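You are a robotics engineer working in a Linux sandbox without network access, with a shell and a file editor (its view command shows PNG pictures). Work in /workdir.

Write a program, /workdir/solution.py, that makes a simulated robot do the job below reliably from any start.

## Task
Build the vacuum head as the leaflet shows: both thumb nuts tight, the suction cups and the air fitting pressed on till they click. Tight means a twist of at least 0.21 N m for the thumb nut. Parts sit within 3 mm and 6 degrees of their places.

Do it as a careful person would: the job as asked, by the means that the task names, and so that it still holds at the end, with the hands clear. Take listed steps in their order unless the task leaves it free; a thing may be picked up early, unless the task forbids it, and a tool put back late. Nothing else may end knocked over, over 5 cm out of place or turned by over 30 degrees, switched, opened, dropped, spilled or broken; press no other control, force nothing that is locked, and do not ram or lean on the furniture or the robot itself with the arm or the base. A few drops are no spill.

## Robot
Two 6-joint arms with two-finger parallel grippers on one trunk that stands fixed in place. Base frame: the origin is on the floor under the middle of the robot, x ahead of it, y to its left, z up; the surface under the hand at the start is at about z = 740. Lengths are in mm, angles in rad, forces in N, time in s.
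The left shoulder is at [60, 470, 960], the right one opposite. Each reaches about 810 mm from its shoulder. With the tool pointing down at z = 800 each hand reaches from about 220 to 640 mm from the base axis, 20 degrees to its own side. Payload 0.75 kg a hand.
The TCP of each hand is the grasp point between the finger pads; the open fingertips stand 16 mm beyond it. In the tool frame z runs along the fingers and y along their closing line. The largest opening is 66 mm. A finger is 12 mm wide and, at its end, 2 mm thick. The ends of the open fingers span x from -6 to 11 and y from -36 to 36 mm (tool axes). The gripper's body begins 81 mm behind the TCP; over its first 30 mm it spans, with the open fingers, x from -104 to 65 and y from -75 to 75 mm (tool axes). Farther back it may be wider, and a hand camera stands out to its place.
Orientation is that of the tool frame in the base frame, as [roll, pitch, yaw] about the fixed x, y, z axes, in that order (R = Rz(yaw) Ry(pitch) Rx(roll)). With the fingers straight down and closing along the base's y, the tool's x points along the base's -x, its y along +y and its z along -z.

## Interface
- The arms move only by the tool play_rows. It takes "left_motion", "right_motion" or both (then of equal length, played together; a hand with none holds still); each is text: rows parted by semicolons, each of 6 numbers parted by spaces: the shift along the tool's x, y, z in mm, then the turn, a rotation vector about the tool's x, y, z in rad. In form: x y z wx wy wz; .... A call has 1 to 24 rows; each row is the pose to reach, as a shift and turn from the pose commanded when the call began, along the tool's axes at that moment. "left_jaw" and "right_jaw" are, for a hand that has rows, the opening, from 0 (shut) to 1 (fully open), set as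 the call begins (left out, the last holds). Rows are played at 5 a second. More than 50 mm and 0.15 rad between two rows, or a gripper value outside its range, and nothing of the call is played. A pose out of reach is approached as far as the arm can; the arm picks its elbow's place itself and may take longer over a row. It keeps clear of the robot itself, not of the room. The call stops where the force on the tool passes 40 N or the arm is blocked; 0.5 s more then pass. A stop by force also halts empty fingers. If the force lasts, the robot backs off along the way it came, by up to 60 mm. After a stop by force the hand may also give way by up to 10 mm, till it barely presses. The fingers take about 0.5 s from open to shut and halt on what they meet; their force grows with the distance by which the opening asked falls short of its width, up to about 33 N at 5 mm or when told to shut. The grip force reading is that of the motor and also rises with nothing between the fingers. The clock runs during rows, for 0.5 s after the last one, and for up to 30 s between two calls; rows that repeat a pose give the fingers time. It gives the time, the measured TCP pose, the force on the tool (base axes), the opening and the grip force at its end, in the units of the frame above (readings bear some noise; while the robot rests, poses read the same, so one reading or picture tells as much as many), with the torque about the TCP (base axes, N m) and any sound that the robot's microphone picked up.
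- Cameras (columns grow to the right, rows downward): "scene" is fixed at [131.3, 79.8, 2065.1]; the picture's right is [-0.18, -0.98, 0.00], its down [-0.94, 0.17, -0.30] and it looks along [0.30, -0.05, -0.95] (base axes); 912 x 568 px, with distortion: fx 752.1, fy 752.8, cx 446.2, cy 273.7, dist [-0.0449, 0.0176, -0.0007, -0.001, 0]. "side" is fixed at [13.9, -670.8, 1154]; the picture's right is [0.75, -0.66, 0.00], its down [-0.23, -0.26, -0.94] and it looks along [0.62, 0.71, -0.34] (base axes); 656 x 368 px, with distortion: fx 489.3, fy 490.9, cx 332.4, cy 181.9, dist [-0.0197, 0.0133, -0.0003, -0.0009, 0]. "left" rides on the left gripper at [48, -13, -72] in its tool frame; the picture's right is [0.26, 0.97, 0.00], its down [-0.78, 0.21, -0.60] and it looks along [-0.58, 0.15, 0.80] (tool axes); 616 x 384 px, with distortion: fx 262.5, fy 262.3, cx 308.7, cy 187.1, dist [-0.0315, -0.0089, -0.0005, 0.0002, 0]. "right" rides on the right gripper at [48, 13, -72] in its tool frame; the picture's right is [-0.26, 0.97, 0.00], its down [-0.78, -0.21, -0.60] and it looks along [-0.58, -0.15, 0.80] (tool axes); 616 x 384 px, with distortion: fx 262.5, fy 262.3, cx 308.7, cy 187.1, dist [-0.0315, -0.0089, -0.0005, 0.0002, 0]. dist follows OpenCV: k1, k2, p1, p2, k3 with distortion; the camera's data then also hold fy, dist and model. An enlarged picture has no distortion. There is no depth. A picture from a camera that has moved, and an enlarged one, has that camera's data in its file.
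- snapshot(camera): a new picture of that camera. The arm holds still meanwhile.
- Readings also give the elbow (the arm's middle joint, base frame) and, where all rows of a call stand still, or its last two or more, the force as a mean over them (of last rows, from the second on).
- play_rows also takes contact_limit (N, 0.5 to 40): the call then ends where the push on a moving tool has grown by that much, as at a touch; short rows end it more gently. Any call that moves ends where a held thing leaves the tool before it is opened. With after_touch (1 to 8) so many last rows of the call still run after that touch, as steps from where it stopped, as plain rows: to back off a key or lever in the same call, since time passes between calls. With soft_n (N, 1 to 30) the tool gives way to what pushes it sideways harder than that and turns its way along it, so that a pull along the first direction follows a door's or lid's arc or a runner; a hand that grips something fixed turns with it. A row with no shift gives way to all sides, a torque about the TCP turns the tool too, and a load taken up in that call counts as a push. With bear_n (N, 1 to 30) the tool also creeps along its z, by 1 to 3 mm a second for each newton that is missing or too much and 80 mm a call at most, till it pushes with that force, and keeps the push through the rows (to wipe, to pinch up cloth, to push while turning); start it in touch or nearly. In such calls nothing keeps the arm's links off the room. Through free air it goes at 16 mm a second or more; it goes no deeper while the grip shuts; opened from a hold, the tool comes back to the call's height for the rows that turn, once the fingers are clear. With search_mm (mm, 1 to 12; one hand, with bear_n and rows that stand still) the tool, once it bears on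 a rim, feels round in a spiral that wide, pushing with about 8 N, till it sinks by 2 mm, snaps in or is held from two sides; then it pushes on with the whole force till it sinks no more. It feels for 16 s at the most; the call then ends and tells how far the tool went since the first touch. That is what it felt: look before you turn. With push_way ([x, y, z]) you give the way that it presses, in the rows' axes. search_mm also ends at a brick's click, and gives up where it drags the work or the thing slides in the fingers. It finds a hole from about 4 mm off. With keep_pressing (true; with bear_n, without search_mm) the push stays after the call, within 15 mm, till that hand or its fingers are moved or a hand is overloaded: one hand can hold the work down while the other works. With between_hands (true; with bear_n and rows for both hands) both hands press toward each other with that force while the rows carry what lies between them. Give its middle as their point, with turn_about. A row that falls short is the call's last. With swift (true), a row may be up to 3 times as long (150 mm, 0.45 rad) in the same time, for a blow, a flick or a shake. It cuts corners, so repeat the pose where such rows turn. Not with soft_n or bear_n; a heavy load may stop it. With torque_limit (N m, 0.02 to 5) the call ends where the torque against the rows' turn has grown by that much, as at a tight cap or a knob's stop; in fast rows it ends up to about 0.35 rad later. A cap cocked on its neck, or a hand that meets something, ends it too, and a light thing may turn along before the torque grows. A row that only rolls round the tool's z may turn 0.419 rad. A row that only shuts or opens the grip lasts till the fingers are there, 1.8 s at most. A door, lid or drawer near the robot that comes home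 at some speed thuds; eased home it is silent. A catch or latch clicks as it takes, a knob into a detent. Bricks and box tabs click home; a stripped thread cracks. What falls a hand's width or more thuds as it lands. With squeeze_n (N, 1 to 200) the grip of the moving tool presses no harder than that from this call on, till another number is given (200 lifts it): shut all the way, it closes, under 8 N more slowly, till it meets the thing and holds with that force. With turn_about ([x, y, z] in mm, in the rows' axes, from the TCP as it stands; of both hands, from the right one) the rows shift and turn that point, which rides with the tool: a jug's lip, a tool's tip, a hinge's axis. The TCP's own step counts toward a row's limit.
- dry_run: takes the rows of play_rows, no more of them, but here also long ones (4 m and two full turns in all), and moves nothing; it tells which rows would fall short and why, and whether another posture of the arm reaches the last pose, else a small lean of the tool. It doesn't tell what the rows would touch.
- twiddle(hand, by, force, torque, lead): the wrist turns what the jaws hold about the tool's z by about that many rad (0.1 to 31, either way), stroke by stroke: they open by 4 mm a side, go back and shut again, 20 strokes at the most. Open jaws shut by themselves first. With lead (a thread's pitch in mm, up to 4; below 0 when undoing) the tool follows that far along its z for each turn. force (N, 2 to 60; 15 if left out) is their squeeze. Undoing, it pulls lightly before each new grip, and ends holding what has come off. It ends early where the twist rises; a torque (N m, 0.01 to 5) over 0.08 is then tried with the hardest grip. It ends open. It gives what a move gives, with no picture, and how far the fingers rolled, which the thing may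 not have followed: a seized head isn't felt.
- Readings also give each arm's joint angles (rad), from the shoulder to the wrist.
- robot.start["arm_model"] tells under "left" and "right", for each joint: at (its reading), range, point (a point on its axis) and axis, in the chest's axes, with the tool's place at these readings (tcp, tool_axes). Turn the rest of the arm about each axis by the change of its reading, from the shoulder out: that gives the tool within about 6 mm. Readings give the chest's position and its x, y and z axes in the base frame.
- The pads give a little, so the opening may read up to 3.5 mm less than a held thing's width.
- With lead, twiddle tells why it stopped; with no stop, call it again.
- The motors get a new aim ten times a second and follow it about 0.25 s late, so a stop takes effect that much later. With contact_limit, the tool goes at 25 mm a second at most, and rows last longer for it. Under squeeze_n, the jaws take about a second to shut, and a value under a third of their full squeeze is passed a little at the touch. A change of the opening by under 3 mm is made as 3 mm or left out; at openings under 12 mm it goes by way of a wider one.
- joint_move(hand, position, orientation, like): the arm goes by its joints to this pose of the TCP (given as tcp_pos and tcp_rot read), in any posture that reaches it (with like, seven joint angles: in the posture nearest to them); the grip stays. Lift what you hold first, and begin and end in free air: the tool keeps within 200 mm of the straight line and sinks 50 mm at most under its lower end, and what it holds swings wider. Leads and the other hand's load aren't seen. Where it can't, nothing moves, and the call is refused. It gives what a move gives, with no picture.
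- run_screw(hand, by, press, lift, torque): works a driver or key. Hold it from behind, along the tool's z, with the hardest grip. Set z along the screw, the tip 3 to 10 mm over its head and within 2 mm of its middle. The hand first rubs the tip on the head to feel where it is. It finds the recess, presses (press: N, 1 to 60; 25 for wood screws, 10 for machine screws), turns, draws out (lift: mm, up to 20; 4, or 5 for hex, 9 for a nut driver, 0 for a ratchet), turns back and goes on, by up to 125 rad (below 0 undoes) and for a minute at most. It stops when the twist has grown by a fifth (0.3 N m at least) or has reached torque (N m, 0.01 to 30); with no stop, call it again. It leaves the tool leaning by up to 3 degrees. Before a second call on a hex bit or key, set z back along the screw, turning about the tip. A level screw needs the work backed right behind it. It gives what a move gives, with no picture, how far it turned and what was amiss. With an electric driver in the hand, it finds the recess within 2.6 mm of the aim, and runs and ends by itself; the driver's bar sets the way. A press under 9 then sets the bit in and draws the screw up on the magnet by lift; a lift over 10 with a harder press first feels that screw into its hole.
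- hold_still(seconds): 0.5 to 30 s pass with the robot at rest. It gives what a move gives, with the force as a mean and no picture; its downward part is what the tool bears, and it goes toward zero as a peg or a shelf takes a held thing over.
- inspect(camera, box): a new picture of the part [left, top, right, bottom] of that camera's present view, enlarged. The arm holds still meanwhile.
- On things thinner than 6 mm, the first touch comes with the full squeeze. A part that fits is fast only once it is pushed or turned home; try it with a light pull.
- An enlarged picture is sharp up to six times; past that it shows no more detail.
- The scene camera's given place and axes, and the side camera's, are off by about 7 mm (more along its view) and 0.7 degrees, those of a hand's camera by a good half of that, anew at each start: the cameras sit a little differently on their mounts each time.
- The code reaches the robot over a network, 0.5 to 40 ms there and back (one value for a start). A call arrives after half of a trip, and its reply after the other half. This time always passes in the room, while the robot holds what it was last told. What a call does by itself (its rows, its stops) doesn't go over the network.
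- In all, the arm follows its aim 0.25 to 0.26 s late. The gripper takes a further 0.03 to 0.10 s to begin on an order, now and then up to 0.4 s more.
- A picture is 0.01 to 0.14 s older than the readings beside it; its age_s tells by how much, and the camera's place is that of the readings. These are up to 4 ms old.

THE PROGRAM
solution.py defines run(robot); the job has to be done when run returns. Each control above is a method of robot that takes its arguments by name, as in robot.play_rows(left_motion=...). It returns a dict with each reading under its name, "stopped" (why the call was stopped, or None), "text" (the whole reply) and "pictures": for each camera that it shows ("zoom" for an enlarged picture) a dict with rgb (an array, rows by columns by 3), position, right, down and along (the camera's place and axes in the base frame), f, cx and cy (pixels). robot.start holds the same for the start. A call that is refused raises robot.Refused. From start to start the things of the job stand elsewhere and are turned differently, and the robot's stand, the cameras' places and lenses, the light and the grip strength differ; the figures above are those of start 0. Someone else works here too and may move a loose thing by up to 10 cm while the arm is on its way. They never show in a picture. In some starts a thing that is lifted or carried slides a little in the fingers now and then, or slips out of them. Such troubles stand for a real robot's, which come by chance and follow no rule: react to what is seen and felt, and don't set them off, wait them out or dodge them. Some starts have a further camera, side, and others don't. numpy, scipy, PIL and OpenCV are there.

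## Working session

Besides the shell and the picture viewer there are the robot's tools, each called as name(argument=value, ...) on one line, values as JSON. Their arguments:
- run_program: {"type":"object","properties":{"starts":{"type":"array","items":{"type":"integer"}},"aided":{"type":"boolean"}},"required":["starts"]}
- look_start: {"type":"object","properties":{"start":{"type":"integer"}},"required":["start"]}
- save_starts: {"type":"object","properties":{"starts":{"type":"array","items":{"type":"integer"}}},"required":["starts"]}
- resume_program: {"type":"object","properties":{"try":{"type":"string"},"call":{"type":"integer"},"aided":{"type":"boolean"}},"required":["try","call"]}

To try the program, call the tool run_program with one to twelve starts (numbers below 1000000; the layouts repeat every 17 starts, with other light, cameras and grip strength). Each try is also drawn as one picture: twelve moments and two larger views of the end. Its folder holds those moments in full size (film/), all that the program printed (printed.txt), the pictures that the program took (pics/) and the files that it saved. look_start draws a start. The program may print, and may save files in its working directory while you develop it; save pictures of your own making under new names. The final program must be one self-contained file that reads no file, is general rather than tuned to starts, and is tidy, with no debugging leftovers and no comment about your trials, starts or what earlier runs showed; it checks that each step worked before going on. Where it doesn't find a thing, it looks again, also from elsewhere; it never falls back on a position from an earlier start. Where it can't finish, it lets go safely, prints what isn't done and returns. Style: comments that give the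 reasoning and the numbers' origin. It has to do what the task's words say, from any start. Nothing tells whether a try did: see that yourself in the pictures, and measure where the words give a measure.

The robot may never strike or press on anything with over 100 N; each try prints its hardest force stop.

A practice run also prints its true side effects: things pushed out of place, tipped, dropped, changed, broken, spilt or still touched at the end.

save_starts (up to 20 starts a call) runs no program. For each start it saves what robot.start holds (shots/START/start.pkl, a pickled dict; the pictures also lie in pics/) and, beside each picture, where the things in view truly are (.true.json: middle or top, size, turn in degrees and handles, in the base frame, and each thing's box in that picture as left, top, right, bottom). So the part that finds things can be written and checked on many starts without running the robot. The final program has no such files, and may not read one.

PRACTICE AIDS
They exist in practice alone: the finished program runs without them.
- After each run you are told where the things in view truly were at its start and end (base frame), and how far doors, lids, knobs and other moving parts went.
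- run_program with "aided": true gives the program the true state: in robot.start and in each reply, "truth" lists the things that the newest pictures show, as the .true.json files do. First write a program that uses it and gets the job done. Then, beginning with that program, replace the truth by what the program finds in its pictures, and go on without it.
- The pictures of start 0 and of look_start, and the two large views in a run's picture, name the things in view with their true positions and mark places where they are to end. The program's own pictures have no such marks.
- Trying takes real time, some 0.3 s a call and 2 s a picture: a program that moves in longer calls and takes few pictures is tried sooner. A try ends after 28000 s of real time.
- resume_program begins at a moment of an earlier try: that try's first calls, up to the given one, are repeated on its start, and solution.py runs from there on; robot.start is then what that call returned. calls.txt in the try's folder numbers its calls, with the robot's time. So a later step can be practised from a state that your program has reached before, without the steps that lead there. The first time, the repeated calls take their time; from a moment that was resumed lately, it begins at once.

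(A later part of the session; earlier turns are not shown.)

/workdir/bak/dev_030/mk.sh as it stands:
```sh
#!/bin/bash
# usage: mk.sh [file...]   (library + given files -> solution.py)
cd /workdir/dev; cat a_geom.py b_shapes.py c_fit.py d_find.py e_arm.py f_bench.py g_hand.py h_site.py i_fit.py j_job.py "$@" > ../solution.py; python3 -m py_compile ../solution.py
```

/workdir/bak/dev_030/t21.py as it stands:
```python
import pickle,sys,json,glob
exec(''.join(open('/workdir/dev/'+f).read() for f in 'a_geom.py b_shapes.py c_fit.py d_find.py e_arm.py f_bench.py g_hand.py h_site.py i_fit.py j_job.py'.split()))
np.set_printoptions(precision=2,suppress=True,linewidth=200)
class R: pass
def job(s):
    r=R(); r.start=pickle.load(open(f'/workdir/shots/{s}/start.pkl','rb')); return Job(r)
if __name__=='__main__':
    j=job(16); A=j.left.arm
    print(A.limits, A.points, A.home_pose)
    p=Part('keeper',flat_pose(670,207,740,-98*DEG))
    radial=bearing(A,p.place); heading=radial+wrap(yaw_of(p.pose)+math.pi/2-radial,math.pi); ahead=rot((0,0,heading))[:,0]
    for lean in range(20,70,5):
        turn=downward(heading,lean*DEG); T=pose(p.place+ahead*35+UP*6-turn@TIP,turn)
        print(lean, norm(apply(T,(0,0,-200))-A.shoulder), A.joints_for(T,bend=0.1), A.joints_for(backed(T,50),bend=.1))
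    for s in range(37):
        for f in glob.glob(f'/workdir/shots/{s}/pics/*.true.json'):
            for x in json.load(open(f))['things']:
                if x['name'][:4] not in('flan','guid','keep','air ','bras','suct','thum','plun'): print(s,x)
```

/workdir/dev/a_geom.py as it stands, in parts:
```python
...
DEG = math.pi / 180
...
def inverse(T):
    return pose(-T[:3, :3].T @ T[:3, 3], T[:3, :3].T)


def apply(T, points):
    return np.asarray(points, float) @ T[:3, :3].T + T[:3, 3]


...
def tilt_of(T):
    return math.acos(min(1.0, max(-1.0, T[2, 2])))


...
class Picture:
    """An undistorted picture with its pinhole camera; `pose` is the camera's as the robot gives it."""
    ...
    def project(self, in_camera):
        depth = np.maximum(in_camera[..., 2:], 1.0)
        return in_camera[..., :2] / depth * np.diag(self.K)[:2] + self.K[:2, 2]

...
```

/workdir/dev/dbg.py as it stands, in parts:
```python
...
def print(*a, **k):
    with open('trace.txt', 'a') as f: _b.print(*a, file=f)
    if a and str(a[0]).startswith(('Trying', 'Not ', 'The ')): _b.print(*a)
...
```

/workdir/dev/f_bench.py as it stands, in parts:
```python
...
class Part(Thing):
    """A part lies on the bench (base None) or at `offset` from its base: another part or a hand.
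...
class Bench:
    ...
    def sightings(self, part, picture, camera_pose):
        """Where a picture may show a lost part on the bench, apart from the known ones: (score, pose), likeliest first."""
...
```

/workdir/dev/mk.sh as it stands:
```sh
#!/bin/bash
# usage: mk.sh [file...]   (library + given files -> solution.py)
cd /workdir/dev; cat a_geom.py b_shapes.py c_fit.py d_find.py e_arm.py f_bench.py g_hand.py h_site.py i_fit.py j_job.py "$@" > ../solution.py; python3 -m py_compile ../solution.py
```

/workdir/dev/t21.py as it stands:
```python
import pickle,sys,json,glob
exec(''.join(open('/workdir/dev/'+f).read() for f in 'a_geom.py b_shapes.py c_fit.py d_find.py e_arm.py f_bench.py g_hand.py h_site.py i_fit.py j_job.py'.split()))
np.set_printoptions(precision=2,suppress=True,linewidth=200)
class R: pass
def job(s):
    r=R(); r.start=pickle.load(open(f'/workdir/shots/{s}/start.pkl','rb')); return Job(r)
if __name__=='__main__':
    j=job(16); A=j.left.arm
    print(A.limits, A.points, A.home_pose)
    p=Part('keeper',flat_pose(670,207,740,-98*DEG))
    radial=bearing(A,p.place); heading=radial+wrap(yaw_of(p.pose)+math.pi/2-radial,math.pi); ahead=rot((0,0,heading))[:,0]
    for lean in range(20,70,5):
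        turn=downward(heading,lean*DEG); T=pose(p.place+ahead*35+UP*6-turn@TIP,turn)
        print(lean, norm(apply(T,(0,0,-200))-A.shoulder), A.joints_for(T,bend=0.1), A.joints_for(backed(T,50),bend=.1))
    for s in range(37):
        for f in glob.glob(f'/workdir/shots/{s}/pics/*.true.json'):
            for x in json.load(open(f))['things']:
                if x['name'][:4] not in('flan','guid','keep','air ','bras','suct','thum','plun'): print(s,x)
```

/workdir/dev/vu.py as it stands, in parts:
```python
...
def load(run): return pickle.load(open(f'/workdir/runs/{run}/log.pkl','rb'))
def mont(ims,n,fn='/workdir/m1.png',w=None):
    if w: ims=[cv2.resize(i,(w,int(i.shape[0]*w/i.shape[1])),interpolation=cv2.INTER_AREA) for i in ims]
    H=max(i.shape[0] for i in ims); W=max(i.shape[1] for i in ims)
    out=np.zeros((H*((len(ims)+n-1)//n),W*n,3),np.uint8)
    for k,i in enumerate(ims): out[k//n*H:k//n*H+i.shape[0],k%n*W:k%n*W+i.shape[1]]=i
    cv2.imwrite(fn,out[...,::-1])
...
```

```bash
cd /workdir/dev; cat > t34.py <<'P'
from t21 import *
import types
from vu import mont
j=job(0); b=j.bench; ims=[]
for f in sorted(glob.glob('/workdir/runs/034*/pics/*scene.json'))+sorted(glob.glob('/workdir/runs/033_start105/pics/[123]??_scene.json')):
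    data=json.load(open(f)); data['rgb']=cv2.imread(f[:-4]+'png')[...,::-1]; pic=Picture(data)
    r=b.sightings(Part('nut'),pic,pic.pose)
    print(f[14:],['%.2f %s %.0f'%(s,T[:2,3],tilt_of(T)/DEG) for s,T in r[:4]])
    for s,T in r[1:4]:
        if 0.3<s<0.7 and tilt_of(T)>1:
            u,v=pic.project(apply(inverse(pic.pose),T[:3,3])).astype(int); ims.append(cv2.resize(data['rgb'][v-25:v+25,u-25:u+25],None,fx=5,fy=5,interpolation=cv2.INTER_CUBIC))
mont(ims,4)
P
python3 t34.py
```

```text
034_start102/pics/000_scene.json ['0.97 [ 393.88 -220.61] 90', '0.95 [ 441.88 -140.61] 90', '0.94 [ 434. -144.] 0', '0.91 [ 384. -224.] 0']
034_start102/pics/008_scene.json ['0.97 [ 393.88 -223.39] 90', '0.95 [ 441.88 -143.39] 90', '0.94 [ 434. -144.] 0', '0.90 [ 384. -224.] 0']
034_start102/pics/083_scene.json ['0.69 [ 386.93 -224.  ] 90', '0.66 [ 382. -230.] 0', '0.44 [ 400.93 -200.  ] 90', '0.37 [ 390. -208.] 0']
034_start102/pics/210_scene.json ['0.96 [ 413.88 -132.61] 90', '0.92 [ 406. -136.] 0', '0.69 [ 387.14 -321.87] 90', '0.53 [ 384. -330.] 0']
034_start102/pics/292_scene.json ['0.96 [ 403.88 -333.39] 90', '0.95 [451.88 -92.61] 90', '0.94 [ 396. -334.] 0', '0.91 [444. -96.] 0']
034_start102/pics/323_scene.json ['0.96 [ 403.88 -330.61] 90', '0.93 [ 396. -334.] 0', '0.72 [ 397.88 -104.61] 90', '0.58 [ 390. -106.] 0']
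034_start102/pics/423_scene.json ['0.97 [ 401.88 -325.39] 90', '0.96 [ 393.88 -127.39] 90', '0.92 [ 392. -324.] 0', '0.90 [ 384. -126.] 0']
034_start105/pics/000_scene.json ['0.96 [ 382.93 -198.  ] 90', '0.96 [ 376. -194.] 0', '0.85 [372.93 -94.  ] 90', '0.83 [366. -90.] 0']
034_start105/pics/008_scene.json ['0.97 [ 382.93 -198.  ] 90', '0.96 [372.93 -94.  ] 90', '0.96 [ 376. -194.] 0', '0.94 [366. -90.] 0']
034_start105/pics/087_scene.json ['0.97 [ 393.88 -203.39] 90', '0.96 [372.93 -94.  ] 90', '0.95 [ 386. -204.] 0', '0.94 [366. -90.] 0']
034_start105/pics/155_scene.json ['0.97 [ 384.93 -198.  ] 90', '0.95 [ 378. -194.] 0', '0.71 [ 403.88 -102.61] 90', '0.57 [ 396. -106.] 0']
034_start105/pics/241_scene.json ['0.97 [404.93 -96.  ] 90', '0.93 [398. -92.] 0', '0.86 [ 348.74 -139.52] 90', '0.73 [ 346. -130.] 0']
034_start105/pics/333_scene.json ['0.97 [ 317.88 -163.39] 90', '0.93 [ 308. -164.] 0', '0.70 [497.88 -36.61] 90', '0.64 [490. -38.] 0']
033_start105/pics/129_scene.json ['0.97 [ 382.93 -198.  ] 90', '0.96 [372.93 -94.  ] 90', '0.96 [ 376. -194.] 0', '0.94 [366. -90.] 0']
033_start105/pics/228_scene.json ['0.97 [ 382.93 -198.  ] 90', '0.96 [372.93 -94.  ] 90', '0.96 [ 376. -194.] 0', '0.94 [366. -90.] 0']
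033_start105/pics/345_scene.json ['0.94 [372.93 -94.  ] 90', '0.88 [366. -90.] 0', '0.51 [ 402.93 -126.  ] 90', '0.45 [ 396. -124.] 0']
```

```bash
cd /workdir/dev; ./mk.sh dbg.py; cp -r /workdir/dev /workdir/bak/dev_035; df -h /workdir | tail -1; du -sh /workdir/runs
```

```text
/dev/vda        252G   11G   71G  14% /
9.1G	/workdir/runs
```

run_program(starts=[111,112,113,114,115,116,117,118,119,120,121,122], aided=true)

```text
start 111: the program ran to its end; ended at 1395 s after 1347 calls; force stops 0; side effects: none; picture: runs/035_start111/film.png
truly, at the start (base frame, mm): flange plate middle [544.0, -6.0, 769.0], turned -112.0 degrees; guide block middle [455.0, 308.0, 752.0], turned -94.0 degrees; keeper plate middle [556.0, 297.0, 745.0], turned -98.0 degrees; brass plunger middle [604.0, -205.0, 773.0], turned -75.0 degrees; brass plunger middle [615.0, -246.0, 773.0], turned -75.0 degrees; brass plunger middle [626.0, -286.0, 773.0], turned -75.0 degrees; suction cup middle [457.0, -214.0, 751.0], turned -108.0 degrees; suction cup middle [484.0, -259.0, 751.0], turned -101.0 degrees; suction cup middle [516.0, -354.0, 751.0], turned -90.0 degrees; thumb nut middle [382.0, -100.0, 748.0], turned -109.0 degrees; thumb nut middle [408.0, -268.0, 748.0], turned -115.0 degrees; air fitting middle [637.0, -327.0, 766.0], turned -75.0 degrees; plunger holder middle [621.0, -266.0, 750.0], turned -75.0 degrees
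truly, at the end (base frame, mm): flange plate middle [335.0, -20.0, 769.0], turned -16.0 degrees; guide block middle [335.0, -19.0, 764.0], turned 164.0 degrees; keeper plate middle [335.0, -20.0, 781.0], turned 164.0 degrees; brass plunger middle [366.0, -29.0, 781.0], turned -26.0 degrees; brass plunger middle [335.0, -20.0, 781.0], turned -84.0 degrees; brass plunger middle [304.0, -10.0, 781.0], turned -79.0 degrees; suction cup middle [366.0, -29.0, 814.0], turned 21.0 degrees; suction cup middle [304.0, -10.0, 814.0], turned -84.0 degrees; suction cup middle [335.0, -20.0, 814.0], turned -121.0 degrees; thumb nut middle [410.0, -41.0, 794.0], turned 169.0 degrees; thumb nut middle [260.0, 2.0, 794.0], turned -132.0 degrees; air fitting middle [323.0, -59.0, 772.0], turned -29.0 degrees

start 112: the program ran to its end; ended at 1147 s after 1014 calls; force stops 0; side effects: none; picture: runs/035_start112/film.png
truly, at the start (base frame, mm): flange plate middle [526.0, 13.0, 769.0], turned -123.0 degrees; guide block middle [400.0, 287.0, 752.0], turned -84.0 degrees; keeper plate middle [654.0, 251.0, 745.0], turned -110.0 degrees; brass plunger middle [574.0, -245.0, 773.0], turned -77.0 degrees; brass plunger middle [583.0, -286.0, 773.0], turned -77.0 degrees; brass plunger middle [593.0, -327.0, 773.0], turned -77.0 degrees; suction cup middle [415.0, -213.0, 751.0], turned -76.0 degrees; suction cup middle [477.0, -233.0, 751.0], turned -118.0 degrees; suction cup middle [513.0, -303.0, 751.0], turned -86.0 degrees; thumb nut middle [576.0, -168.0, 748.0], turned -70.0 degrees; thumb nut middle [388.0, -260.0, 748.0], turned -94.0 degrees; air fitting middle [602.0, -368.0, 766.0], turned -77.0 degrees; plunger holder middle [588.0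, -307.0, 750.0], turned -77.0 degrees
truly, at the end (base frame, mm): flange plate middle [363.0, -36.0, 769.0], turned -39.0 degrees; guide block middle [364.0, -36.0, 764.0], turned -39.0 degrees; keeper plate middle [363.0, -36.0, 781.0], turned 141.0 degrees; brass plunger middle [389.0, -57.0, 781.0], turned -28.0 degrees; brass plunger middle [364.0, -36.0, 781.0], turned -100.0 degrees; brass plunger middle [339.0, -15.0, 781.0], turned -96.0 degrees; suction cup middle [389.0, -57.0, 814.0], turned 34.0 degrees; suction cup middle [364.0, -36.0, 814.0], turned -2.0 degrees; suction cup middle [339.0, -15.0, 814.0], turned -50.0 degrees; thumb nut middle [303.0, 14.0, 794.0], turned -74.0 degrees; thumb nut middle [424.0, -86.0, 794.0], turned -98.0 degrees; air fitting middle [337.0, -68.0, 772.0], turned -25.0 degrees

start 113: the program ran to its end; ended at 1145 s after 968 calls; force stops 0; side effects: none; picture: runs/035_start113/film.png
truly, at the start (base frame, mm): flange plate middle [525.0, 27.0, 769.0], turned -64.0 degrees; guide block middle [393.0, 284.0, 752.0], turned -106.0 degrees; keeper plate middle [563.0, 282.0, 745.0], turned -89.0 degrees; brass plunger middle [586.0, -168.0, 773.0], turned -75.0 degrees; brass plunger middle [597.0, -209.0, 773.0], turned -75.0 degrees; brass plunger middle [608.0, -249.0, 773.0], turned -75.0 degrees; suction cup middle [452.0, -158.0, 751.0], turned -127.0 degrees; suction cup middle [501.0, -178.0, 751.0], turned -68.0 degrees; suction cup middle [457.0, -345.0, 751.0], turned -106.0 degrees; thumb nut middle [358.0, -158.0, 748.0], turned -65.0 degrees; thumb nut middle [407.0, -279.0, 748.0], turned -92.0 degrees; air fitting middle [618.0, -290.0, 766.0], turned -75.0 degrees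; plunger holder middle [602.0, -229.0, 750.0], turned -75.0 degrees
truly, at the end (base frame, mm): flange plate middle [360.0, -22.0, 769.0], turned -32.0 degrees; guide block middle [360.0, -22.0, 764.0], turned 148.0 degrees; keeper plate middle [360.0, -22.0, 781.0], turned -32.0 degrees; brass plunger middle [387.0, -39.0, 781.0], turned -35.0 degrees; brass plunger middle [360.0, -22.0, 781.0], turned -103.0 degrees; brass plunger middle [333.0, -5.0, 781.0], turned -99.0 degrees; suction cup middle [387.0, -39.0, 814.0], turned -20.0 degrees; suction cup middle [360.0, -22.0, 814.0], turned 62.0 degrees; suction cup middle [333.0, -5.0, 814.0], turned -67.0 degrees; thumb nut middle [426.0, -63.0, 794.0], turned -102.0 degrees; thumb nut middle [294.0, 20.0, 794.0], turned -111.0 degrees; air fitting middle [338.0, -57.0, 772.0], turned -45.0 degrees

start 114: the program ran to its end; ended at 1211 s after 1055 calls; force stops 0; side effects: none; picture: runs/035_start114/film.png
truly, at the start (base frame, mm): flange plate middle [492.0, 12.0, 769.0], turned -79.0 degrees; guide block middle [465.0, 246.0, 752.0], turned -80.0 degrees; keeper plate middle [570.0, 229.0, 745.0], turned -77.0 degrees; brass plunger middle [582.0, -197.0, 773.0], turned -91.0 degrees; brass plunger middle [581.0, -239.0, 773.0], turned -91.0 degrees; brass plunger middle [581.0, -281.0, 773.0], turned -91.0 degrees; suction cup middle [494.0, -149.0, 751.0], turned -114.0 degrees; suction cup middle [408.0, -255.0, 751.0], turned -90.0 degrees; suction cup middle [420.0, -331.0, 751.0], turned -116.0 degrees; thumb nut middle [564.0, -140.0, 748.0], turned -103.0 degrees; thumb nut middle [409.0, -158.0, 748.0], turned -65.0 degrees; air fitting middle [580.0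, -323.0, 766.0], turned -91.0 degrees; plunger holder middle [581.0, -260.0, 750.0], turned -91.0 degrees; leaflet middle [778.0, -116.0, 873.0], turned -98.0 degrees
truly, at the end (base frame, mm): flange plate middle [359.0, -12.0, 769.0], turned -33.0 degrees; guide block middle [359.0, -13.0, 764.0], turned -34.0 degrees; keeper plate middle [359.0, -12.0, 781.0], turned -34.0 degrees; brass plunger middle [386.0, -30.0, 781.0], turned -31.0 degrees; brass plunger middle [359.0, -13.0, 781.0], turned -96.0 degrees; brass plunger middle [333.0, 5.0, 781.0], turned -104.0 degrees; suction cup middle [386.0, -30.0, 814.0], turned -3.0 degrees; suction cup middle [359.0, -13.0, 814.0], turned 23.0 degrees; suction cup middle [333.0, 5.0, 814.0], turned -80.0 degrees; thumb nut middle [294.0, 30.0, 794.0], turned -160.0 degrees; thumb nut middle [424.0, -55.0, 794.0], turned -84.0 degrees; air fitting middle [336.0, -47.0, 772.0], turned -47.0 degrees
Trying again: the keeper slipped out of the fingers
Trying again: the cup is not where it was

start 115: the program ran to its end; ended at 1144 s after 1017 calls; force stops 0; side effects: none; picture: runs/035_start115/film.png
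truly, at the start (base frame, mm): flange plate middle [520.0, -3.0, 769.0], turned -97.0 degrees; guide block middle [418.0, 215.0, 752.0], turned -103.0 degrees; keeper plate middle [515.0, 284.0, 745.0], turned -104.0 degrees; brass plunger middle [648.0, -231.0, 773.0], turned -117.0 degrees; brass plunger middle [630.0, -268.0, 773.0], turned -117.0 degrees; brass plunger middle [611.0, -306.0, 773.0], turned -117.0 degrees; suction cup middle [394.0, -137.0, 751.0], turned -101.0 degrees; suction cup middle [519.0, -239.0, 751.0], turned -93.0 degrees; suction cup middle [399.0, -191.0, 751.0], turned -62.0 degrees; thumb nut middle [455.0, -159.0, 748.0], turned -80.0 degrees; thumb nut middle [323.0, -220.0, 748.0], turned -67.0 degrees; air fitting middle [592.0, -343.0, 766.0], turned -117.0 degrees; plunger holder middle [620.0, -287.0, 750.0], turned -117.0 degrees
truly, at the end (base frame, mm): flange plate middle [357.0, -35.0, 769.0], turned -34.0 degrees; guide block middle [357.0, -35.0, 764.0], turned 146.0 degrees; keeper plate middle [357.0, -35.0, 781.0], turned 146.0 degrees; brass plunger middle [384.0, -53.0, 781.0], turned -95.0 degrees; brass plunger middle [357.0, -35.0, 781.0], turned -138.0 degrees; brass plunger middle [331.0, -17.0, 781.0], turned -136.0 degrees; suction cup middle [357.0, -35.0, 814.0], turned 164.0 degrees; suction cup middle [331.0, -17.0, 814.0], turned -65.0 degrees; suction cup middle [384.0, -53.0, 814.0], turned 45.0 degrees; thumb nut middle [422.0, -78.0, 794.0], turned -93.0 degrees; thumb nut middle [293.0, 8.0, 794.0], turned -121.0 degrees; air fitting middle [335.0, -69.0, 772.0], turned -71.0 degrees

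start 116: the program ran to its end; ended at 1113 s after 976 calls; force stops 0; side effects: none; picture: runs/035_start116/film.png
truly, at the start (base frame, mm): flange plate middle [519.0, -14.0, 769.0], turned -72.0 degrees; guide block middle [484.0, 277.0, 752.0], turned -95.0 degrees; keeper plate middle [595.0, 223.0, 745.0], turned -61.0 degrees; brass plunger middle [581.0, -181.0, 773.0], turned -78.0 degrees; brass plunger middle [589.0, -222.0, 773.0], turned -78.0 degrees; brass plunger middle [598.0, -263.0, 773.0], turned -78.0 degrees; suction cup middle [489.0, -186.0, 751.0], turned -113.0 degrees; suction cup middle [457.0, -248.0, 751.0], turned -126.0 degrees; suction cup middle [499.0, -353.0, 751.0], turned -56.0 degrees; thumb nut middle [435.0, -167.0, 748.0], turned -90.0 degrees; thumb nut middle [351.0, -191.0, 748.0], turned -89.0 degrees; air fitting middle [607.0, -304.0, 766.0], turned -78.0 degrees; plunger holder middle [594.0, -242.0, 750.0], turned -78.0 degrees
truly, at the end (base frame, mm): flange plate middle [349.0, -29.0, 769.0], turned -29.0 degrees; guide block middle [349.0, -29.0, 764.0], turned 151.0 degrees; keeper plate middle [349.0, -29.0, 781.0], turned -29.0 degrees; brass plunger middle [377.0, -44.0, 781.0], turned -40.0 degrees; brass plunger middle [349.0, -30.0, 781.0], turned -82.0 degrees; brass plunger middle [321.0, -14.0, 781.0], turned -91.0 degrees; suction cup middle [349.0, -30.0, 814.0], turned 0.0 degrees; suction cup middle [377.0, -44.0, 814.0], turned -8.0 degrees; suction cup middle [321.0, -14.0, 814.0], turned -21.0 degrees; thumb nut middle [281.0, 9.0, 794.0], turned -104.0 degrees; thumb nut middle [417.0, -67.0, 794.0], turned -111.0 degrees; air fitting middle [329.0, -65.0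, 772.0], turned -37.0 degrees

start 117: the program ran to its end; ended at 1168 s after 1019 calls; force stops 0; side effects: none; picture: runs/035_start117/film.png
truly, at the start (base frame, mm): flange plate middle [502.0, -35.0, 769.0], turned -73.0 degrees; guide block middle [404.0, 184.0, 752.0], turned -114.0 degrees; keeper plate middle [552.0, 238.0, 745.0], turned -112.0 degrees; brass plunger middle [570.0, -239.0, 773.0], turned -80.0 degrees; brass plunger middle [578.0, -280.0, 773.0], turned -80.0 degrees; brass plunger middle [585.0, -321.0, 773.0], turned -80.0 degrees; suction cup middle [519.0, -176.0, 751.0], turned -85.0 degrees; suction cup middle [609.0, -177.0, 751.0], turned -113.0 degrees; suction cup middle [507.0, -238.0, 751.0], turned -78.0 degrees; thumb nut middle [355.0, -151.0, 748.0], turned -87.0 degrees; thumb nut middle [470.0, -193.0, 748.0], turned -104.0 degrees; air fitting middle [592.0, -363.0, 766.0], turned -80.0 degrees; plunger holder middle [581.0, -301.0, 750.0], turned -80.0 degrees
truly, at the end (base frame, mm): flange plate middle [354.0, -28.0, 769.0], turned -28.0 degrees; guide block middle [354.0, -28.0, 764.0], turned 151.0 degrees; keeper plate middle [355.0, -28.0, 781.0], turned 152.0 degrees; brass plunger middle [382.0, -43.0, 781.0], turned -23.0 degrees; brass plunger middle [355.0, -28.0, 781.0], turned -94.0 degrees; brass plunger middle [326.0, -12.0, 781.0], turned -88.0 degrees; suction cup middle [382.0, -43.0, 814.0], turned 29.0 degrees; suction cup middle [326.0, -12.0, 814.0], turned -83.0 degrees; suction cup middle [355.0, -28.0, 814.0], turned 43.0 degrees; thumb nut middle [423.0, -64.0, 794.0], turned -125.0 degrees; thumb nut middle [285.0, 9.0, 794.0], turned -113.0 degrees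; air fitting middle [335.0, -64.0, 772.0], turned -34.0 degrees

start 118: the program ran to its end; ended at 1324 s after 1176 calls; force stops 0; side effects: none; picture: runs/035_start118/film.png
truly, at the start (base frame, mm): flange plate middle [474.0, -13.0, 769.0], turned -76.0 degrees; guide block middle [494.0, 239.0, 752.0], turned -106.0 degrees; keeper plate middle [670.0, 207.0, 745.0], turned -98.0 degrees; brass plunger middle [573.0, -173.0, 773.0], turned -83.0 degrees; brass plunger middle [578.0, -215.0, 773.0], turned -83.0 degrees; brass plunger middle [583.0, -257.0, 773.0], turned -83.0 degrees; suction cup middle [477.0, -206.0, 751.0], turned -61.0 degrees; suction cup middle [450.0, -251.0, 751.0], turned -69.0 degrees; suction cup middle [390.0, -331.0, 751.0], turned -86.0 degrees; thumb nut middle [350.0, -68.0, 748.0], turned -90.0 degrees; thumb nut middle [386.0, -220.0, 748.0], turned -80.0 degrees; air fitting middle [588.0, -298.0, 766.0], turned -83.0 degrees; plunger holder middle [580.0, -236.0, 750.0], turned -83.0 degrees
truly, at the end (base frame, mm): flange plate middle [356.0, -29.0, 769.0], turned -29.0 degrees; guide block middle [356.0, -28.0, 764.0], turned 151.0 degrees; keeper plate middle [356.0, -28.0, 781.0], turned 151.0 degrees; brass plunger middle [384.0, -44.0, 781.0], turned -39.0 degrees; brass plunger middle [356.0, -28.0, 781.0], turned -94.0 degrees; brass plunger middle [328.0, -13.0, 781.0], turned -105.0 degrees; suction cup middle [328.0, -13.0, 814.0], turned -39.0 degrees; suction cup middle [384.0, -44.0, 814.0], turned 47.0 degrees; suction cup middle [356.0, -28.0, 814.0], turned 38.0 degrees; thumb nut middle [288.0, 9.0, 794.0], turned 175.0 degrees; thumb nut middle [424.0, -66.0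, 794.0], turned -130.0 degrees; air fitting middle [336.0, -64.0, 772.0], turned -44.0 degrees
Trying again: the keeper slipped out of the fingers

start 119: the program ran to its end; ended at 1173 s after 1029 calls; force stops 0; side effects: none; picture: runs/035_start119/film.png
truly, at the start (base frame, mm): flange plate middle [465.0, 10.0, 769.0], turned -55.0 degrees; guide block middle [480.0, 269.0, 752.0], turned -81.0 degrees; keeper plate middle [614.0, 247.0, 745.0], turned -125.0 degrees; brass plunger middle [623.0, -196.0, 773.0], turned -98.0 degrees; brass plunger middle [618.0, -238.0, 773.0], turned -98.0 degrees; brass plunger middle [612.0, -279.0, 773.0], turned -98.0 degrees; suction cup middle [515.0, -176.0, 751.0], turned -82.0 degrees; suction cup middle [480.0, -262.0, 751.0], turned -75.0 degrees; suction cup middle [522.0, -337.0, 751.0], turned -108.0 degrees; thumb nut middle [443.0, -156.0, 748.0], turned -111.0 degrees; thumb nut middle [393.0, -236.0, 748.0], turned -66.0 degrees; air fitting middle [606.0, -321.0, 766.0], turned -98.0 degrees; plunger holder middle [615.0, -259.0, 750.0], turned -98.0 degrees; leaflet middle [805.0, -99.0, 873.0], turned -86.0 degrees
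truly, at the end (base frame, mm): flange plate middle [369.0, -16.0, 769.0], turned -39.0 degrees; guide block middle [368.0, -16.0, 764.0], turned -39.0 degrees; keeper plate middle [369.0, -16.0, 781.0], turned 141.0 degrees; brass plunger middle [393.0, -37.0, 781.0], turned -80.0 degrees; brass plunger middle [369.0, -16.0, 781.0], turned -93.0 degrees; brass plunger middle [344.0, 4.0, 781.0], turned -133.0 degrees; suction cup middle [369.0, -16.0, 814.0], turned 8.0 degrees; suction cup middle [393.0, -37.0, 814.0], turned 31.0 degrees; suction cup middle [344.0, 4.0, 814.0], turned -68.0 degrees; thumb nut middle [308.0, 33.0, 794.0], turned -145.0 degrees; thumb nut middle [429.0, -65.0, 794.0], turned -44.0 degrees; air fitting middle [343.0, -48.0, 772.0], turned -55.0 degrees

start 120: the program ran to its end; ended at 1186 s after 1031 calls; force stops 0; side effects: none; picture: runs/035_start120/film.png
truly, at the start (base frame, mm): flange plate middle [552.0, 6.0, 769.0], turned -107.0 degrees; guide block middle [403.0, 205.0, 752.0], turned -102.0 degrees; keeper plate middle [592.0, 239.0, 745.0], turned -65.0 degrees; brass plunger middle [623.0, -195.0, 773.0], turned -90.0 degrees; brass plunger middle [623.0, -237.0, 773.0], turned -90.0 degrees; brass plunger middle [623.0, -279.0, 773.0], turned -90.0 degrees; suction cup middle [463.0, -151.0, 751.0], turned -93.0 degrees; suction cup middle [432.0, -249.0, 751.0], turned -58.0 degrees; suction cup middle [449.0, -310.0, 751.0], turned -120.0 degrees; thumb nut middle [338.0, -117.0, 748.0], turned -109.0 degrees; thumb nut middle [316.0, -215.0, 748.0], turned -96.0 degrees; air fitting middle [623.0, -321.0, 766.0], turned -90.0 degrees; plunger holder middle [623.0, -258.0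, 750.0], turned -90.0 degrees
truly, at the end (base frame, mm): flange plate middle [352.0, -29.0, 769.0], turned -7.0 degrees; guide block middle [351.0, -29.0, 764.0], turned 173.0 degrees; keeper plate middle [352.0, -29.0, 781.0], turned -7.0 degrees; brass plunger middle [383.0, -33.0, 781.0], turned -41.0 degrees; brass plunger middle [352.0, -30.0, 781.0], turned -66.0 degrees; brass plunger middle [320.0, -25.0, 781.0], turned -77.0 degrees; suction cup middle [383.0, -33.0, 814.0], turned -135.0 degrees; suction cup middle [320.0, -25.0, 814.0], turned -33.0 degrees; suction cup middle [352.0, -30.0, 814.0], turned 33.0 degrees; thumb nut middle [429.0, -38.0, 794.0], turned -129.0 degrees; thumb nut middle [274.0, -20.0, 794.0], turned -110.0 degrees; air fitting middle [347.0, -70.0, 772.0], turned -46.0 degrees

start 121: the program ran to its end; ended at 1183 s after 1030 calls; force stops 0; side effects: none; picture: runs/035_start121/film.png
truly, at the start (base frame, mm): flange plate middle [529.0, 31.0, 769.0], turned -56.0 degrees; guide block middle [389.0, 291.0, 752.0], turned -98.0 degrees; keeper plate middle [565.0, 254.0, 745.0], turned -60.0 degrees; brass plunger middle [575.0, -245.0, 773.0], turned -75.0 degrees; brass plunger middle [586.0, -285.0, 773.0], turned -75.0 degrees; brass plunger middle [597.0, -326.0, 773.0], turned -75.0 degrees; suction cup middle [444.0, -200.0, 751.0], turned -73.0 degrees; suction cup middle [624.0, -124.0, 751.0], turned -83.0 degrees; suction cup middle [557.0, -166.0, 751.0], turned -119.0 degrees; thumb nut middle [347.0, -105.0, 748.0], turned -101.0 degrees; thumb nut middle [441.0, -151.0, 748.0], turned -106.0 degrees; air fitting middle [608.0, -366.0, 766.0], turned -75.0 degrees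; plunger holder middle [592.0, -305.0, 750.0], turned -75.0 degrees
truly, at the end (base frame, mm): flange plate middle [349.0, -10.0, 769.0], turned -27.0 degrees; guide block middle [348.0, -11.0, 764.0], turned 153.0 degrees; keeper plate middle [349.0, -11.0, 781.0], turned -27.0 degrees; brass plunger middle [377.0, -25.0, 781.0], turned -33.0 degrees; brass plunger middle [349.0, -11.0, 781.0], turned -88.0 degrees; brass plunger middle [320.0, 4.0, 781.0], turned -69.0 degrees; suction cup middle [377.0, -25.0, 814.0], turned 41.0 degrees; suction cup middle [349.0, -11.0, 814.0], turned 34.0 degrees; suction cup middle [320.0, 4.0, 814.0], turned -92.0 degrees; thumb nut middle [418.0, -46.0, 794.0], turned -122.0 degrees; thumb nut middle [279.0, 25.0, 794.0], turned -123.0 degrees; air fitting middle [330.0, -47.0, 772.0], turned -21.0 degrees

start 122: the program ran to its end; ended at 1199 s after 1037 calls; force stops 0; side effects: none; picture: runs/035_start122/film.png
truly, at the start (base frame, mm): flange plate middle [527.0, 24.0, 769.0], turned -85.0 degrees; guide block middle [433.0, 260.0, 752.0], turned -53.0 degrees; keeper plate middle [601.0, 280.0, 745.0], turned -92.0 degrees; brass plunger middle [574.0, -234.0, 773.0], turned -91.0 degrees; brass plunger middle [573.0, -276.0, 773.0], turned -91.0 degrees; brass plunger middle [573.0, -318.0, 773.0], turned -91.0 degrees; suction cup middle [486.0, -144.0, 751.0], turned -119.0 degrees; suction cup middle [425.0, -279.0, 751.0], turned -53.0 degrees; suction cup middle [474.0, -228.0, 751.0], turned -73.0 degrees; thumb nut middle [359.0, -89.0, 748.0], turned -53.0 degrees; thumb nut middle [368.0, -192.0, 748.0], turned -105.0 degrees; air fitting middle [572.0, -360.0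, 766.0], turned -91.0 degrees; plunger holder middle [573.0, -297.0, 750.0], turned -91.0 degrees
truly, at the end (base frame, mm): flange plate middle [337.0, -12.0, 769.0], turned -34.0 degrees; guide block middle [337.0, -12.0, 764.0], turned -34.0 degrees; keeper plate middle [337.0, -12.0, 781.0], turned 146.0 degrees; brass plunger middle [364.0, -31.0, 781.0], turned -43.0 degrees; brass plunger middle [337.0, -12.0, 781.0], turned -98.0 degrees; brass plunger middle [311.0, 6.0, 781.0], turned -108.0 degrees; suction cup middle [337.0, -12.0, 814.0], turned -7.0 degrees; suction cup middle [364.0, -31.0, 814.0], turned 70.0 degrees; suction cup middle [311.0, 6.0, 814.0], turned -43.0 degrees; thumb nut middle [402.0, -56.0, 794.0], turned -140.0 degrees; thumb nut middle [273.0, 31.0, 794.0], turned -121.0 degrees; air fitting middle [315.0, -47.0, 772.0], turned -43.0 degrees
```

```bash
cd /workdir; dev/sum.sh 035
```

```text
## runs/035_start111
 |bl DFDF.+.........................g0.4 |pl .+..........g-0.1 |pl .+........g-0.3 |pl .+...g-0.3 |ke .+....g0.5
  |nu .+g7.8rrrrrrrrRT0.49g0.6
  |nu .+g8.2rrrrrrrrRT0.44g0.1 |cu .+(snap)p17.g0.5 |cu .+(snap)p17.g0.2 |cu .-s.+(snap)p12.g0.2 |fi .-s.+(snap)p26.g0.0
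## runs/035_start112
 |bl DF.+....g0.5 |pl .+...g0.8 |pl .+...g0.2 |pl .+...g0.5 |ke RAKEF-.-.+..g0.7
  |nu .+g7.5rrrrrrrRT0.43g-0.1
  |nu .+g7.5rrrrrrrRT0.39g0.0 |cu .+(snap)p12.g0.2 |cu .+(snap)p12.g0.2 |cu .+(snap)p12.g0.2 |fi .+(snap)p30.g0.1
## runs/035_start113
 |bl DF-.+....g0.5 |pl .+...g-0.1 |pl .+...g0.0 |pl .-s.+.g0.6 |ke .+...g0.7
  |nu -s.+g7.5rrrrrrrrRT0.42g0.2
  |nu .+g7.5rrrrrrrrRT0.44g-0.0 |cu .+(snap)p17.g0.2 |cu .+(snap)p12.g0.1 |cu .+(snap)p12.g0.4 |fi .+(snap)p26.g-0.1
## runs/035_start114
 |bl DF.+....g0.3 |pl .+...g0.8 |pl -s.+.g0.8 |pl .+...g-0.2 |ke 
   [Trying again: the keeper slipped out of the fingers]  |ke F.-.+..g0.2
  |nu .+g7.5rrrrrrrrRT0.38g0.1
  |nu .+g7.8rrrrrrrRT0.37g0.4 |cu .+(snap)p17.g0.2 |cu 
   [Trying again: the cup is not where it was]  |cu F.-s.+(snap)p12.g0.2 |cu .+(snap)p12.g0.3 |fi .+(snap)p26.g-0.0
## runs/035_start115
 |bl DF.+.....g0.6 |pl .+...g0.8 |pl .+...g0.4 |pl .+...g0.5 |ke .-.+...g0.7
  |nu .+g7.5rrrrrrrrRT0.07RT0.47g0.2
  |nu .+g7.8rrrrrrrrRT0.40g0.1 |cu .+(snap)p12.g0.5 |cu .+(snap)p12.g0.3 |cu .+(snap)p12.g-0.0 |fi .+(snap)p30.g0.2
## runs/035_start116
 |bl DF-.+......g0.5 |pl .+...g-0.7 |pl .+...g0.6 |pl .+...g0.4 |ke .+..g0.4
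  |nu .+g7.7rrrrrrrRT0.10RT0.37g0.3
  |nu .+g7.6rrrrrrrRT0.41g-0.1 |cu .+(snap)p12.g0.4 |cu .+(snap)p12.g-0.1 |cu .+(snap)p12.g0.5 |fi .+(snap)p26.g0.3
## runs/035_start117
 |bl DF.+....g0.4 |pl .+...g0.0 |pl .+...g0.6 |pl .+...g0.7 |ke .+..g3.4PUSHp6p12g0.7
  |nu .-s.+g7.6rrrrrrrRT0.15RT0.38g0.3
  |nu .+g7.5rrrrrrrRT0.07RT-0.07RT0.36g0.1 |cu .+(snap)p12.g0.2 |cu .+(snap)p12.g0.1 |cu .+(snap)p12.g0.1 |fi .+(snap)p26.g0.3
## runs/035_start118
 |bl PUTDF.+.....g0.5 |pl .-.+...g0.3 |pl .+...g0.5 |pl .+.....g-0.3 |ke RAKEF
   [Trying again: the keeper slipped out of the fingers]  |ke F.+...g0.4
  |nu .+g7.6rrrrrrrrRT0.39g0.3
  |nu .+g7.4rrrrrrrrRT-0.00RT0.40g0.3 |cu .+(snap)p17.g0.5 |cu .+(snap)p12.g0.8 |cu .+(snap)p12.g0.3 |fi .+(snap)p30.g0.2
## runs/035_start119
 |bl DF.+....g0.4 |pl .+...g0.8 |pl .+...g0.7 |pl .+...g-0.2 |ke .+...g0.8
  |nu .+g7.8rrrrrrrrRT0.04RT0.08RT0.39g-0.2
  |nu .+g7.9rrrrrrrrrRT0.40g0.4 |cu .+(snap)p17.g0.4 |cu .+(snap)p12.g0.2 |cu .+(snap)p17.g0.2 |fi .+(snap)p22.g0.4
## runs/035_start120
 |bl DF.+......g-0.1 |pl .+...g0.4 |pl .-s.+.g0.5 |pl .+...g-0.1 |ke .+....g1.6
  |nu .+g7.7rrrrrrrRT0.11RT0.39g0.3
  |nu .+g8.5rrrrrrrRT0.06RT0.41g1.0 |cu .+(snap)p17.g0.9 |cu .+(snap)p12.g0.0 |cu .+(snap)p17.g0.1 |fi .+(snap)p30.g0.1
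## runs/035_start121
 |bl DF.+....g0.6 |pl .+....g0.4 |pl .+....g-0.2 |pl .+...g-0.5 |ke .+...g0.4
  |nu .+g8.2rrrrrrrrRT0.45g0.5
  |nu .+g7.6rrrrrrrRT-0.03RT0.37g0.2 |cu .+(snap)p17.g0.2 |cu .+(snap)p6.g0.1 |cu .+(snap)p12.g0.4 |fi .+(snap)p30.g0.3
## runs/035_start122
 |bl DFDF.+....g0.6 |pl .+...g-0.0 |pl .+...g0.3 |pl .+......g-0.0 |ke .+.g0.9
  |nu .+g7.6rrrrrrrRT0.12RT0.41g0.2
  |nu .+g7.9rrrrrrrrRT0.46g0.3 |cu .+(snap)p17.g0.3 |cu .+(snap)p12.g0.2 |cu .+(snap)p12.g0.2 |fi .+(snap)p30.g0.1
```

```bash
cd /workdir/runs; for s in 114 118; do sed -n '/== keeper/,/== nut/p' 035_start$s/trace.txt | cut -c1-210 | head -32; echo; done
```

```text
== keeper [ 0.  0. 36.] t=456
  L60 l t=472 0.1s  corr [-1.7 -0.1  0.9] [-0.3  0.1 -0.3] ke1.0/427 ho1.0/131 nu0.9/40 
  L61 l t=474 0.1s  corr [ 0.1  0.3 -0. ] [ 0.1 -0.   0.1] ke1.0/508 nu0.8/33 
   gripped keeper by left w 29.4 lean 4
  L62 l t=481 0.1s  corr [ 0.  -0.  -0.1] [-0.  0.  0.] ke0.9/571 
   heading 0
  STOP stopped in row 6 (left hand): the held thing left the tool; the commanded pose is now the measured one
Trying again: the keeper slipped out of the fingers
== keeper [ 0.  0. 36.] t=494
   sightings keeper ['0.96 [566. 226.] 0', '0.48 [770. 422.] 0', '0.42 [570.94 224.78] 90']
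  L63 l t=512 0.1s  corr [ 0.3 -0.5  1. ] [0.1 0.2 0. ] ke1.0/393 
   confirm keeper True [565.02 227.58 740.  ] -79 tip 0
   find keeper True [565.02 227.58 740.  ] -79
  L64 l t=517 0.1s  corr [-0.6 -0.4 -1.7] [-0.2 -0.6 -0. ] ke1.0/437 ho1.0/105 nu0.9/42 
  L65 l t=518 0.1s  corr [0.2 0.1 0.5] [0.  0.1 0.1] ke0.9/490 nu0.8/28 
   gripped keeper by left w 29.4 lean 4
  L66 l t=522 0.1s  corr [ 0.2  0.  -0. ] [0. 0. 0.] ke0.9/542 
   heading 0
  L67 l t=531 0.2s  corr [ 3.6  0.1 -1.3] [0.4 0.1 0.4] fl0.9/238 bl1.0/46 ke1.0/550 nu0.9/29 held [ 3.59 -0.08 18.25] [-3.61 -0.03]
  L68 l t=533 0.2s  corr [-0.2 -0.1 -0.2] [ 0.   0.1 -0. ] fl0.9/509 bl1.0/73 ke1.0/529 held [ 3.64  0.01 17.9 ] [-3.79  0.05]
  L69 l t=535 0.2s  corr [0.  0.1 0.1] [0.  0.1 0. ] fl0.9/531 bl1.0/81 ke1.0/529 held [ 3.62  0.02 17.89] [-3.76 -0.03]
   hover: t 537 lift 28.7 (rim 26) err [ 0.3 -0.4  0.1] tilt 0.4 F [-1.1  1.7 -0.1] w 29.4
  L70 l t=548 0.3s  corr [ 0.   0.  -0.5] [-0. -0.  0.] fl0.9/705 bl1.0/71 ke0.9/673 pl1.0/56 pl1.0/62 held [ 3.75 -0.41 17.34] [-3.8   2.53]
   seen: t 548 lift 17.3 (rim 26) err [ 0.2 -0.3 -0.2] tilt 3.2 F [-3.5  4.5 -0.3] w 29.4
   caught False: t 548 lift 17.3 (rim 26) err [ 0.2 -0.3 -0.2] tilt 3.2 F [-3.5  4.5 -0.3] w 29.4
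  L71 l t=550 0.2s  corr [ 0.1 -0.2  0.6] [ 0.  0. -0.] fl0.9/478 bl1.0/71 ke0.9/706 held [ 3.85 -0.41 17.45] [-4.14  2.64]
  L72 l t=552 0.3s  corr [0.  0.  0.2] [-0.  0. -0.] fl0.9/504 bl1.0/71 ke1.0/708 held [ 3.87 -0.41 17.46] [-4.16  2.62]
   hover: t 553 lift 28.0 (rim 26) err [-0.  -0.1 -0.1] tilt 0.1 F [ 0.8 -1.  -0.5] w 29.4
  L73 l t=561 0.3s  corr [-0.   0.  -0.1] [ 0. -0. -0.] fl0.9/697 bl1.0/71 ke1.0/680 pl1.0/58 pl1.0/64 held [ 3.84 -0.43 17.38] [-4.08  2.61]
   seen: t 561 lift 16.7 (rim 26) err [ 0.  -0.2 -0. ] tilt 0.2 F [ 0.2 -1.3  0.7] w 29.4
   caught True: t 561 lift 16.7 (rim 26) err [ 0.  -0.2 -0. ] tilt 0.2 F [ 0.2 -1.3  0.7] w 29.4
  L74 l t=570 0.3s  corr [ 0.  -0.  -0.1] [-0.  -0.1  0. ] fl0.9/1078 bl1.0/201 ke0.9/609 pl0.9/140 pl1.0/170 held [ 3.88 -0.43 17.27] [-4.06  2.65]

== keeper [ 0.  0. 36.] t=484
  L73 l t=501 0.1s  corr [ 2.3  1.1 -0.9] [ 0.2 -0.1 -0.1] ke1.0/607 
  L74 l t=503 0.1s  corr [-0.1 -0.3  0. ] [ 0.1 -0.1  0. ] ke1.0/751 
   raked
   sightings keeper ['0.89 [576.94 217.22] 90', '0.86 [576. 222.] 0', '0.39 [766. 424.] 0']
  L75 l t=529 0.4s FAIL corr [0. 0. 0.] [0. 0. 0.] ke0.5/263 
   confirm keeper False [  0.   0. 740.] -99 tip 0
  L76 l t=530 0.1s  corr [-0.6  0.1 -0.3] [ 0.   0.2 -0. ] ke1.0/501 
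   confirm keeper True [577.73 221.67 740.  ] -99 tip 0
   find keeper True [577.73 221.67 740.  ] -99
  L77 l t=539 0.1s  corr [-0.3  0.9 -0.7] [ 0.8 -0.2  0. ] ke1.0/329 
  L78 l t=540 0.1s  corr [-0.  -0.  -0.5] [ 0.  -0.1  0. ] ke1.0/534 
   gripped keeper by left w 29.3 lean 4
  L79 l t=544 0.1s  corr [ 0. -0. -0.] [-0. -0.  0.] ke1.0/592 
   heading 0
  STOP stopped in row 6 (left hand): the held thing left the tool; the commanded pose is now the measured one
Trying again: the keeper slipped out of the fingers
== keeper [ 0.  0. 36.] t=560
   sightings keeper ['0.89 [561.01 222.26] 90', '0.87 [570. 226.] 0', '0.39 [766. 424.] 0']
  L80 l t=578 0.3s FAIL corr [0. 0. 0.] [0. 0. 0.] ke0.5/227 
   confirm keeper False [  0.   0. 740.] 87 tip 0
  L81 l t=579 0.1s  corr [-0.2 -0.   1.6] [-0.5  0.1  0. ] ke1.0/506 
   confirm keeper True [570.59 226.01 740.  ] 87 tip 0
   find keeper True [570.59 226.01 740.  ] 87
  L82 l t=587 0.3s  corr [-0.4  0.8 -0.8] [ 1.  -0.2  0. ] ke1.0/329 
  L83 l t=589 0.1s  corr [ 0.   0.  -0.4] [ 0.1 -0.1  0. ] ke1.0/524 
   gripped keeper by left w 29.3 lean 4
  L84 l t=593 0.1s  corr [-0. -0. -0.] [-0. -0. -0.] ke1.0/592 
   heading 0
  L85 l t=604 0.2s  corr [1.4 0.2 2.2] [-0.6 -0.2  0.9] fl0.8/195 bl1.0/29 ke1.0/537 ho0.9/38 nu1.0/94 held [ 3.21 -0.13 18.25] [-4.02 -0.43]
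  L86 l t=606 0.3s  corr [ 0.1 -0.2 -0. ] [0.1 0.2 0. ] fl0.9/554 bl1.0/117 ke1.0/529 held [ 3.2  -0.03 18.06] [-4.11 -0.43]
  L87 l t=608 0.3s  corr [ 0.   0.  -0.2] [0. 0. 0.] fl0.9/561 bl1.0/101 ke1.0/531 held [ 3.19 -0.01 18.08] [-4.14 -0.58]
```

```bash
cd /workdir/runs; sed -n '/== block/,/== plunger/p' 035_start111/trace.txt | grep -v "^  L" | cut -c1-170 | head -60
```

```text
== block [ 0.  0. 12.] t=63
   gripped flange by right w 20.3 lean 20
   dragged to [350.   0.] -30
   sightings flange ['0.98 [328.   2.] 0', '0.30 [768. 282.] 0', '0.25 [742. -94.] 0']
   choose flange 0.94 [327.82   4.14 740.  ]
   confirm flange True [326.81   5.04 740.  ] -2 tip 0
   find flange True [326.81   5.04 740.  ] -2
   gripped flange by left w 21.3 lean 0
   dragged to [340. -10.] -20
   sightings flange ['0.98 [336. -10.] 0', '0.30 [768. 282.] 0', '0.25 [742. -94.] 0']
   choose flange 0.93 [334.79  -6.69 740.  ]
   confirm flange True [334.82  -6.73 740.  ] -15 tip 0
   find flange True [334.82  -6.73 740.  ] -15
   gripped block by left w 43.7 lean 8
   heading 0
   hover: t 195 lift 51.1 (rim 46) err [-0.2 -0.   0. ] tilt 0.5 F [ 0.3  0.5 -3.7] w 43.7
   seen: t 209 lift 40.0 (rim 46) err [-0.1 -0.2 -0.1] tilt 1.5 F [-0.4  3.3 -1.3] w 43.7
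   caught True: t 209 lift 40.0 (rim 46) err [-0.1 -0.2 -0.1] tilt 1.5 F [-0.4  3.3 -1.3] w 43.7
   seen: t 215 lift 37.6 (rim 46) err [-0.4  0.4 -0. ] tilt 1.5 F [-2.   3.7  1.1] w 43.7
   seen: t 217 lift 39.3 (rim 46) err [-0.2  0.7 -0.1] tilt 0.1 F [ 3.2 -4.8 -2.7] w 43.7
   seen: t 231 lift 34.2 (rim 46) err [-0.5  0.4  0.2] tilt 1.2 F [0.1 3.2 0.2] w 43.7
   seen: t 232 lift 36.4 (rim 46) err [-0.2  0.7 -0.2] tilt 0.1 F [ 1.4 -4.6 -2.9] w 43.7
   seen: t 239 lift 35.9 (rim 46) err [-0.4  0.7  0. ] tilt 0.7 F [-2.   3.7  0.7] w 43.7
   seen: t 240 lift 37.0 (rim 46) err [-0.5  0.9 -0.1] tilt 0.4 F [ 3.3 -4.5 -3.2] w 43.7
   seen: t 256 lift 28.9 (rim 46) err [0.4 0.2 0.4] tilt 1.2 F [-2.3  5.9 -0.7] w 43.7
   seen: t 265 lift 22.2 (rim 46) err [-0.5  0.1 -0.2] tilt 1.6 F [-1.1  2.4  0.5] w 43.7
   seen: t 266 lift 24.0 (rim 46) err [-0.3  0.5 -0.2] tilt 0.1 F [ 2.4 -4.5 -3.6] w 43.7
   seen: t 269 lift 25.2 (rim 46) err [-0.3  0.8  0.2] tilt 0.2 F [-0.2  2.1 -1.2] w 43.7
   seen: t 271 lift 26.5 (rim 46) err [ 0.5 -0.6  0. ] tilt 0.6 F [ 0.9 -3.2 -3.2] w 43.7
   seen: t 287 lift 20.7 (rim 46) err [-0.4  0.6 -0.1] tilt 0.3 F [-0.3  3.1 -0.6] w 43.7
   seen: t 289 lift 21.2 (rim 46) err [-0.2  0.7 -0. ] tilt 0.2 F [ 2.5 -4.1 -2.8] w 43.7
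   seen: t 293 lift 23.3 (rim 46) err [-0.2  0.8  0. ] tilt 0.1 F [-0.3  2.6 -0.1] w 43.7
   seen: t 295 lift 23.9 (rim 46) err [ 0.5 -0.7  0.1] tilt 0.5 F [ 0.5 -4.  -3.5] w 43.7
   seen: t 305 lift 20.6 (rim 46) err [-0.4  0.8 -0. ] tilt 0.2 F [-1.9  3.5  1. ] w 43.7
   seen: t 306 lift 21.4 (rim 46) err [-0.4  0.8  0. ] tilt 0.1 F [ 1.8 -4.2 -4.1] w 43.7
   seen: t 313 lift 21.5 (rim 46) err [-0.4  0.9 -0. ] tilt 0.2 F [-2.2  3.   0.6] w 43.7
   seen: t 315 lift 22.5 (rim 46) err [-0.2  0.6 -0. ] tilt 0.1 F [ 1.9 -3.5 -3.9] w 43.7
   seen: t 321 lift 23.5 (rim 46) err [-0.4  0.9  0. ] tilt 0.0 F [-0.1  2.4  0.2] w 43.7
   seen: t 322 lift 25.5 (rim 46) err [0.1 0.4 0.3] tilt 0.1 F [ 2.6 -4.5 -3.9] w 43.7
   seen: t 337 lift 14.0 (rim 46) err [-0.2  0.5 -0.1] tilt 0.6 F [-1.5  3.1 -0.1] w 43.7
   seen: t 345 lift 7.8 (rim 46) err [-0.3  0.4 -0.2] tilt 0.7 F [-2.3  2.2  1.1] w 43.7
   seen: t 346 lift 8.8 (rim 46) err [-0.6 -0.1 -0.3] tilt 0.1 F [ 1.9 -5.8 -3.4] w 43.7
   seen: t 354 lift 5.8 (rim 46) err [-0.3  0.8 -0. ] tilt 0.2 F [-0.2  2.4  0. ] w 43.7
   lower: t 354 lift 5.8 (rim 46) err [-0.3  0.8 -0. ] tilt 0.2 F [-0.2  2.4  0. ] w 43.7
   attached block at [ 0.    0.   17.78] support 1.00/614; flange [335.43  -6.86] -15.1
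   choose block 0.99 [ 0.09 -0.4  12.35]
   gap block 0.4
== plunger [32.  0. 12.] t=365
```

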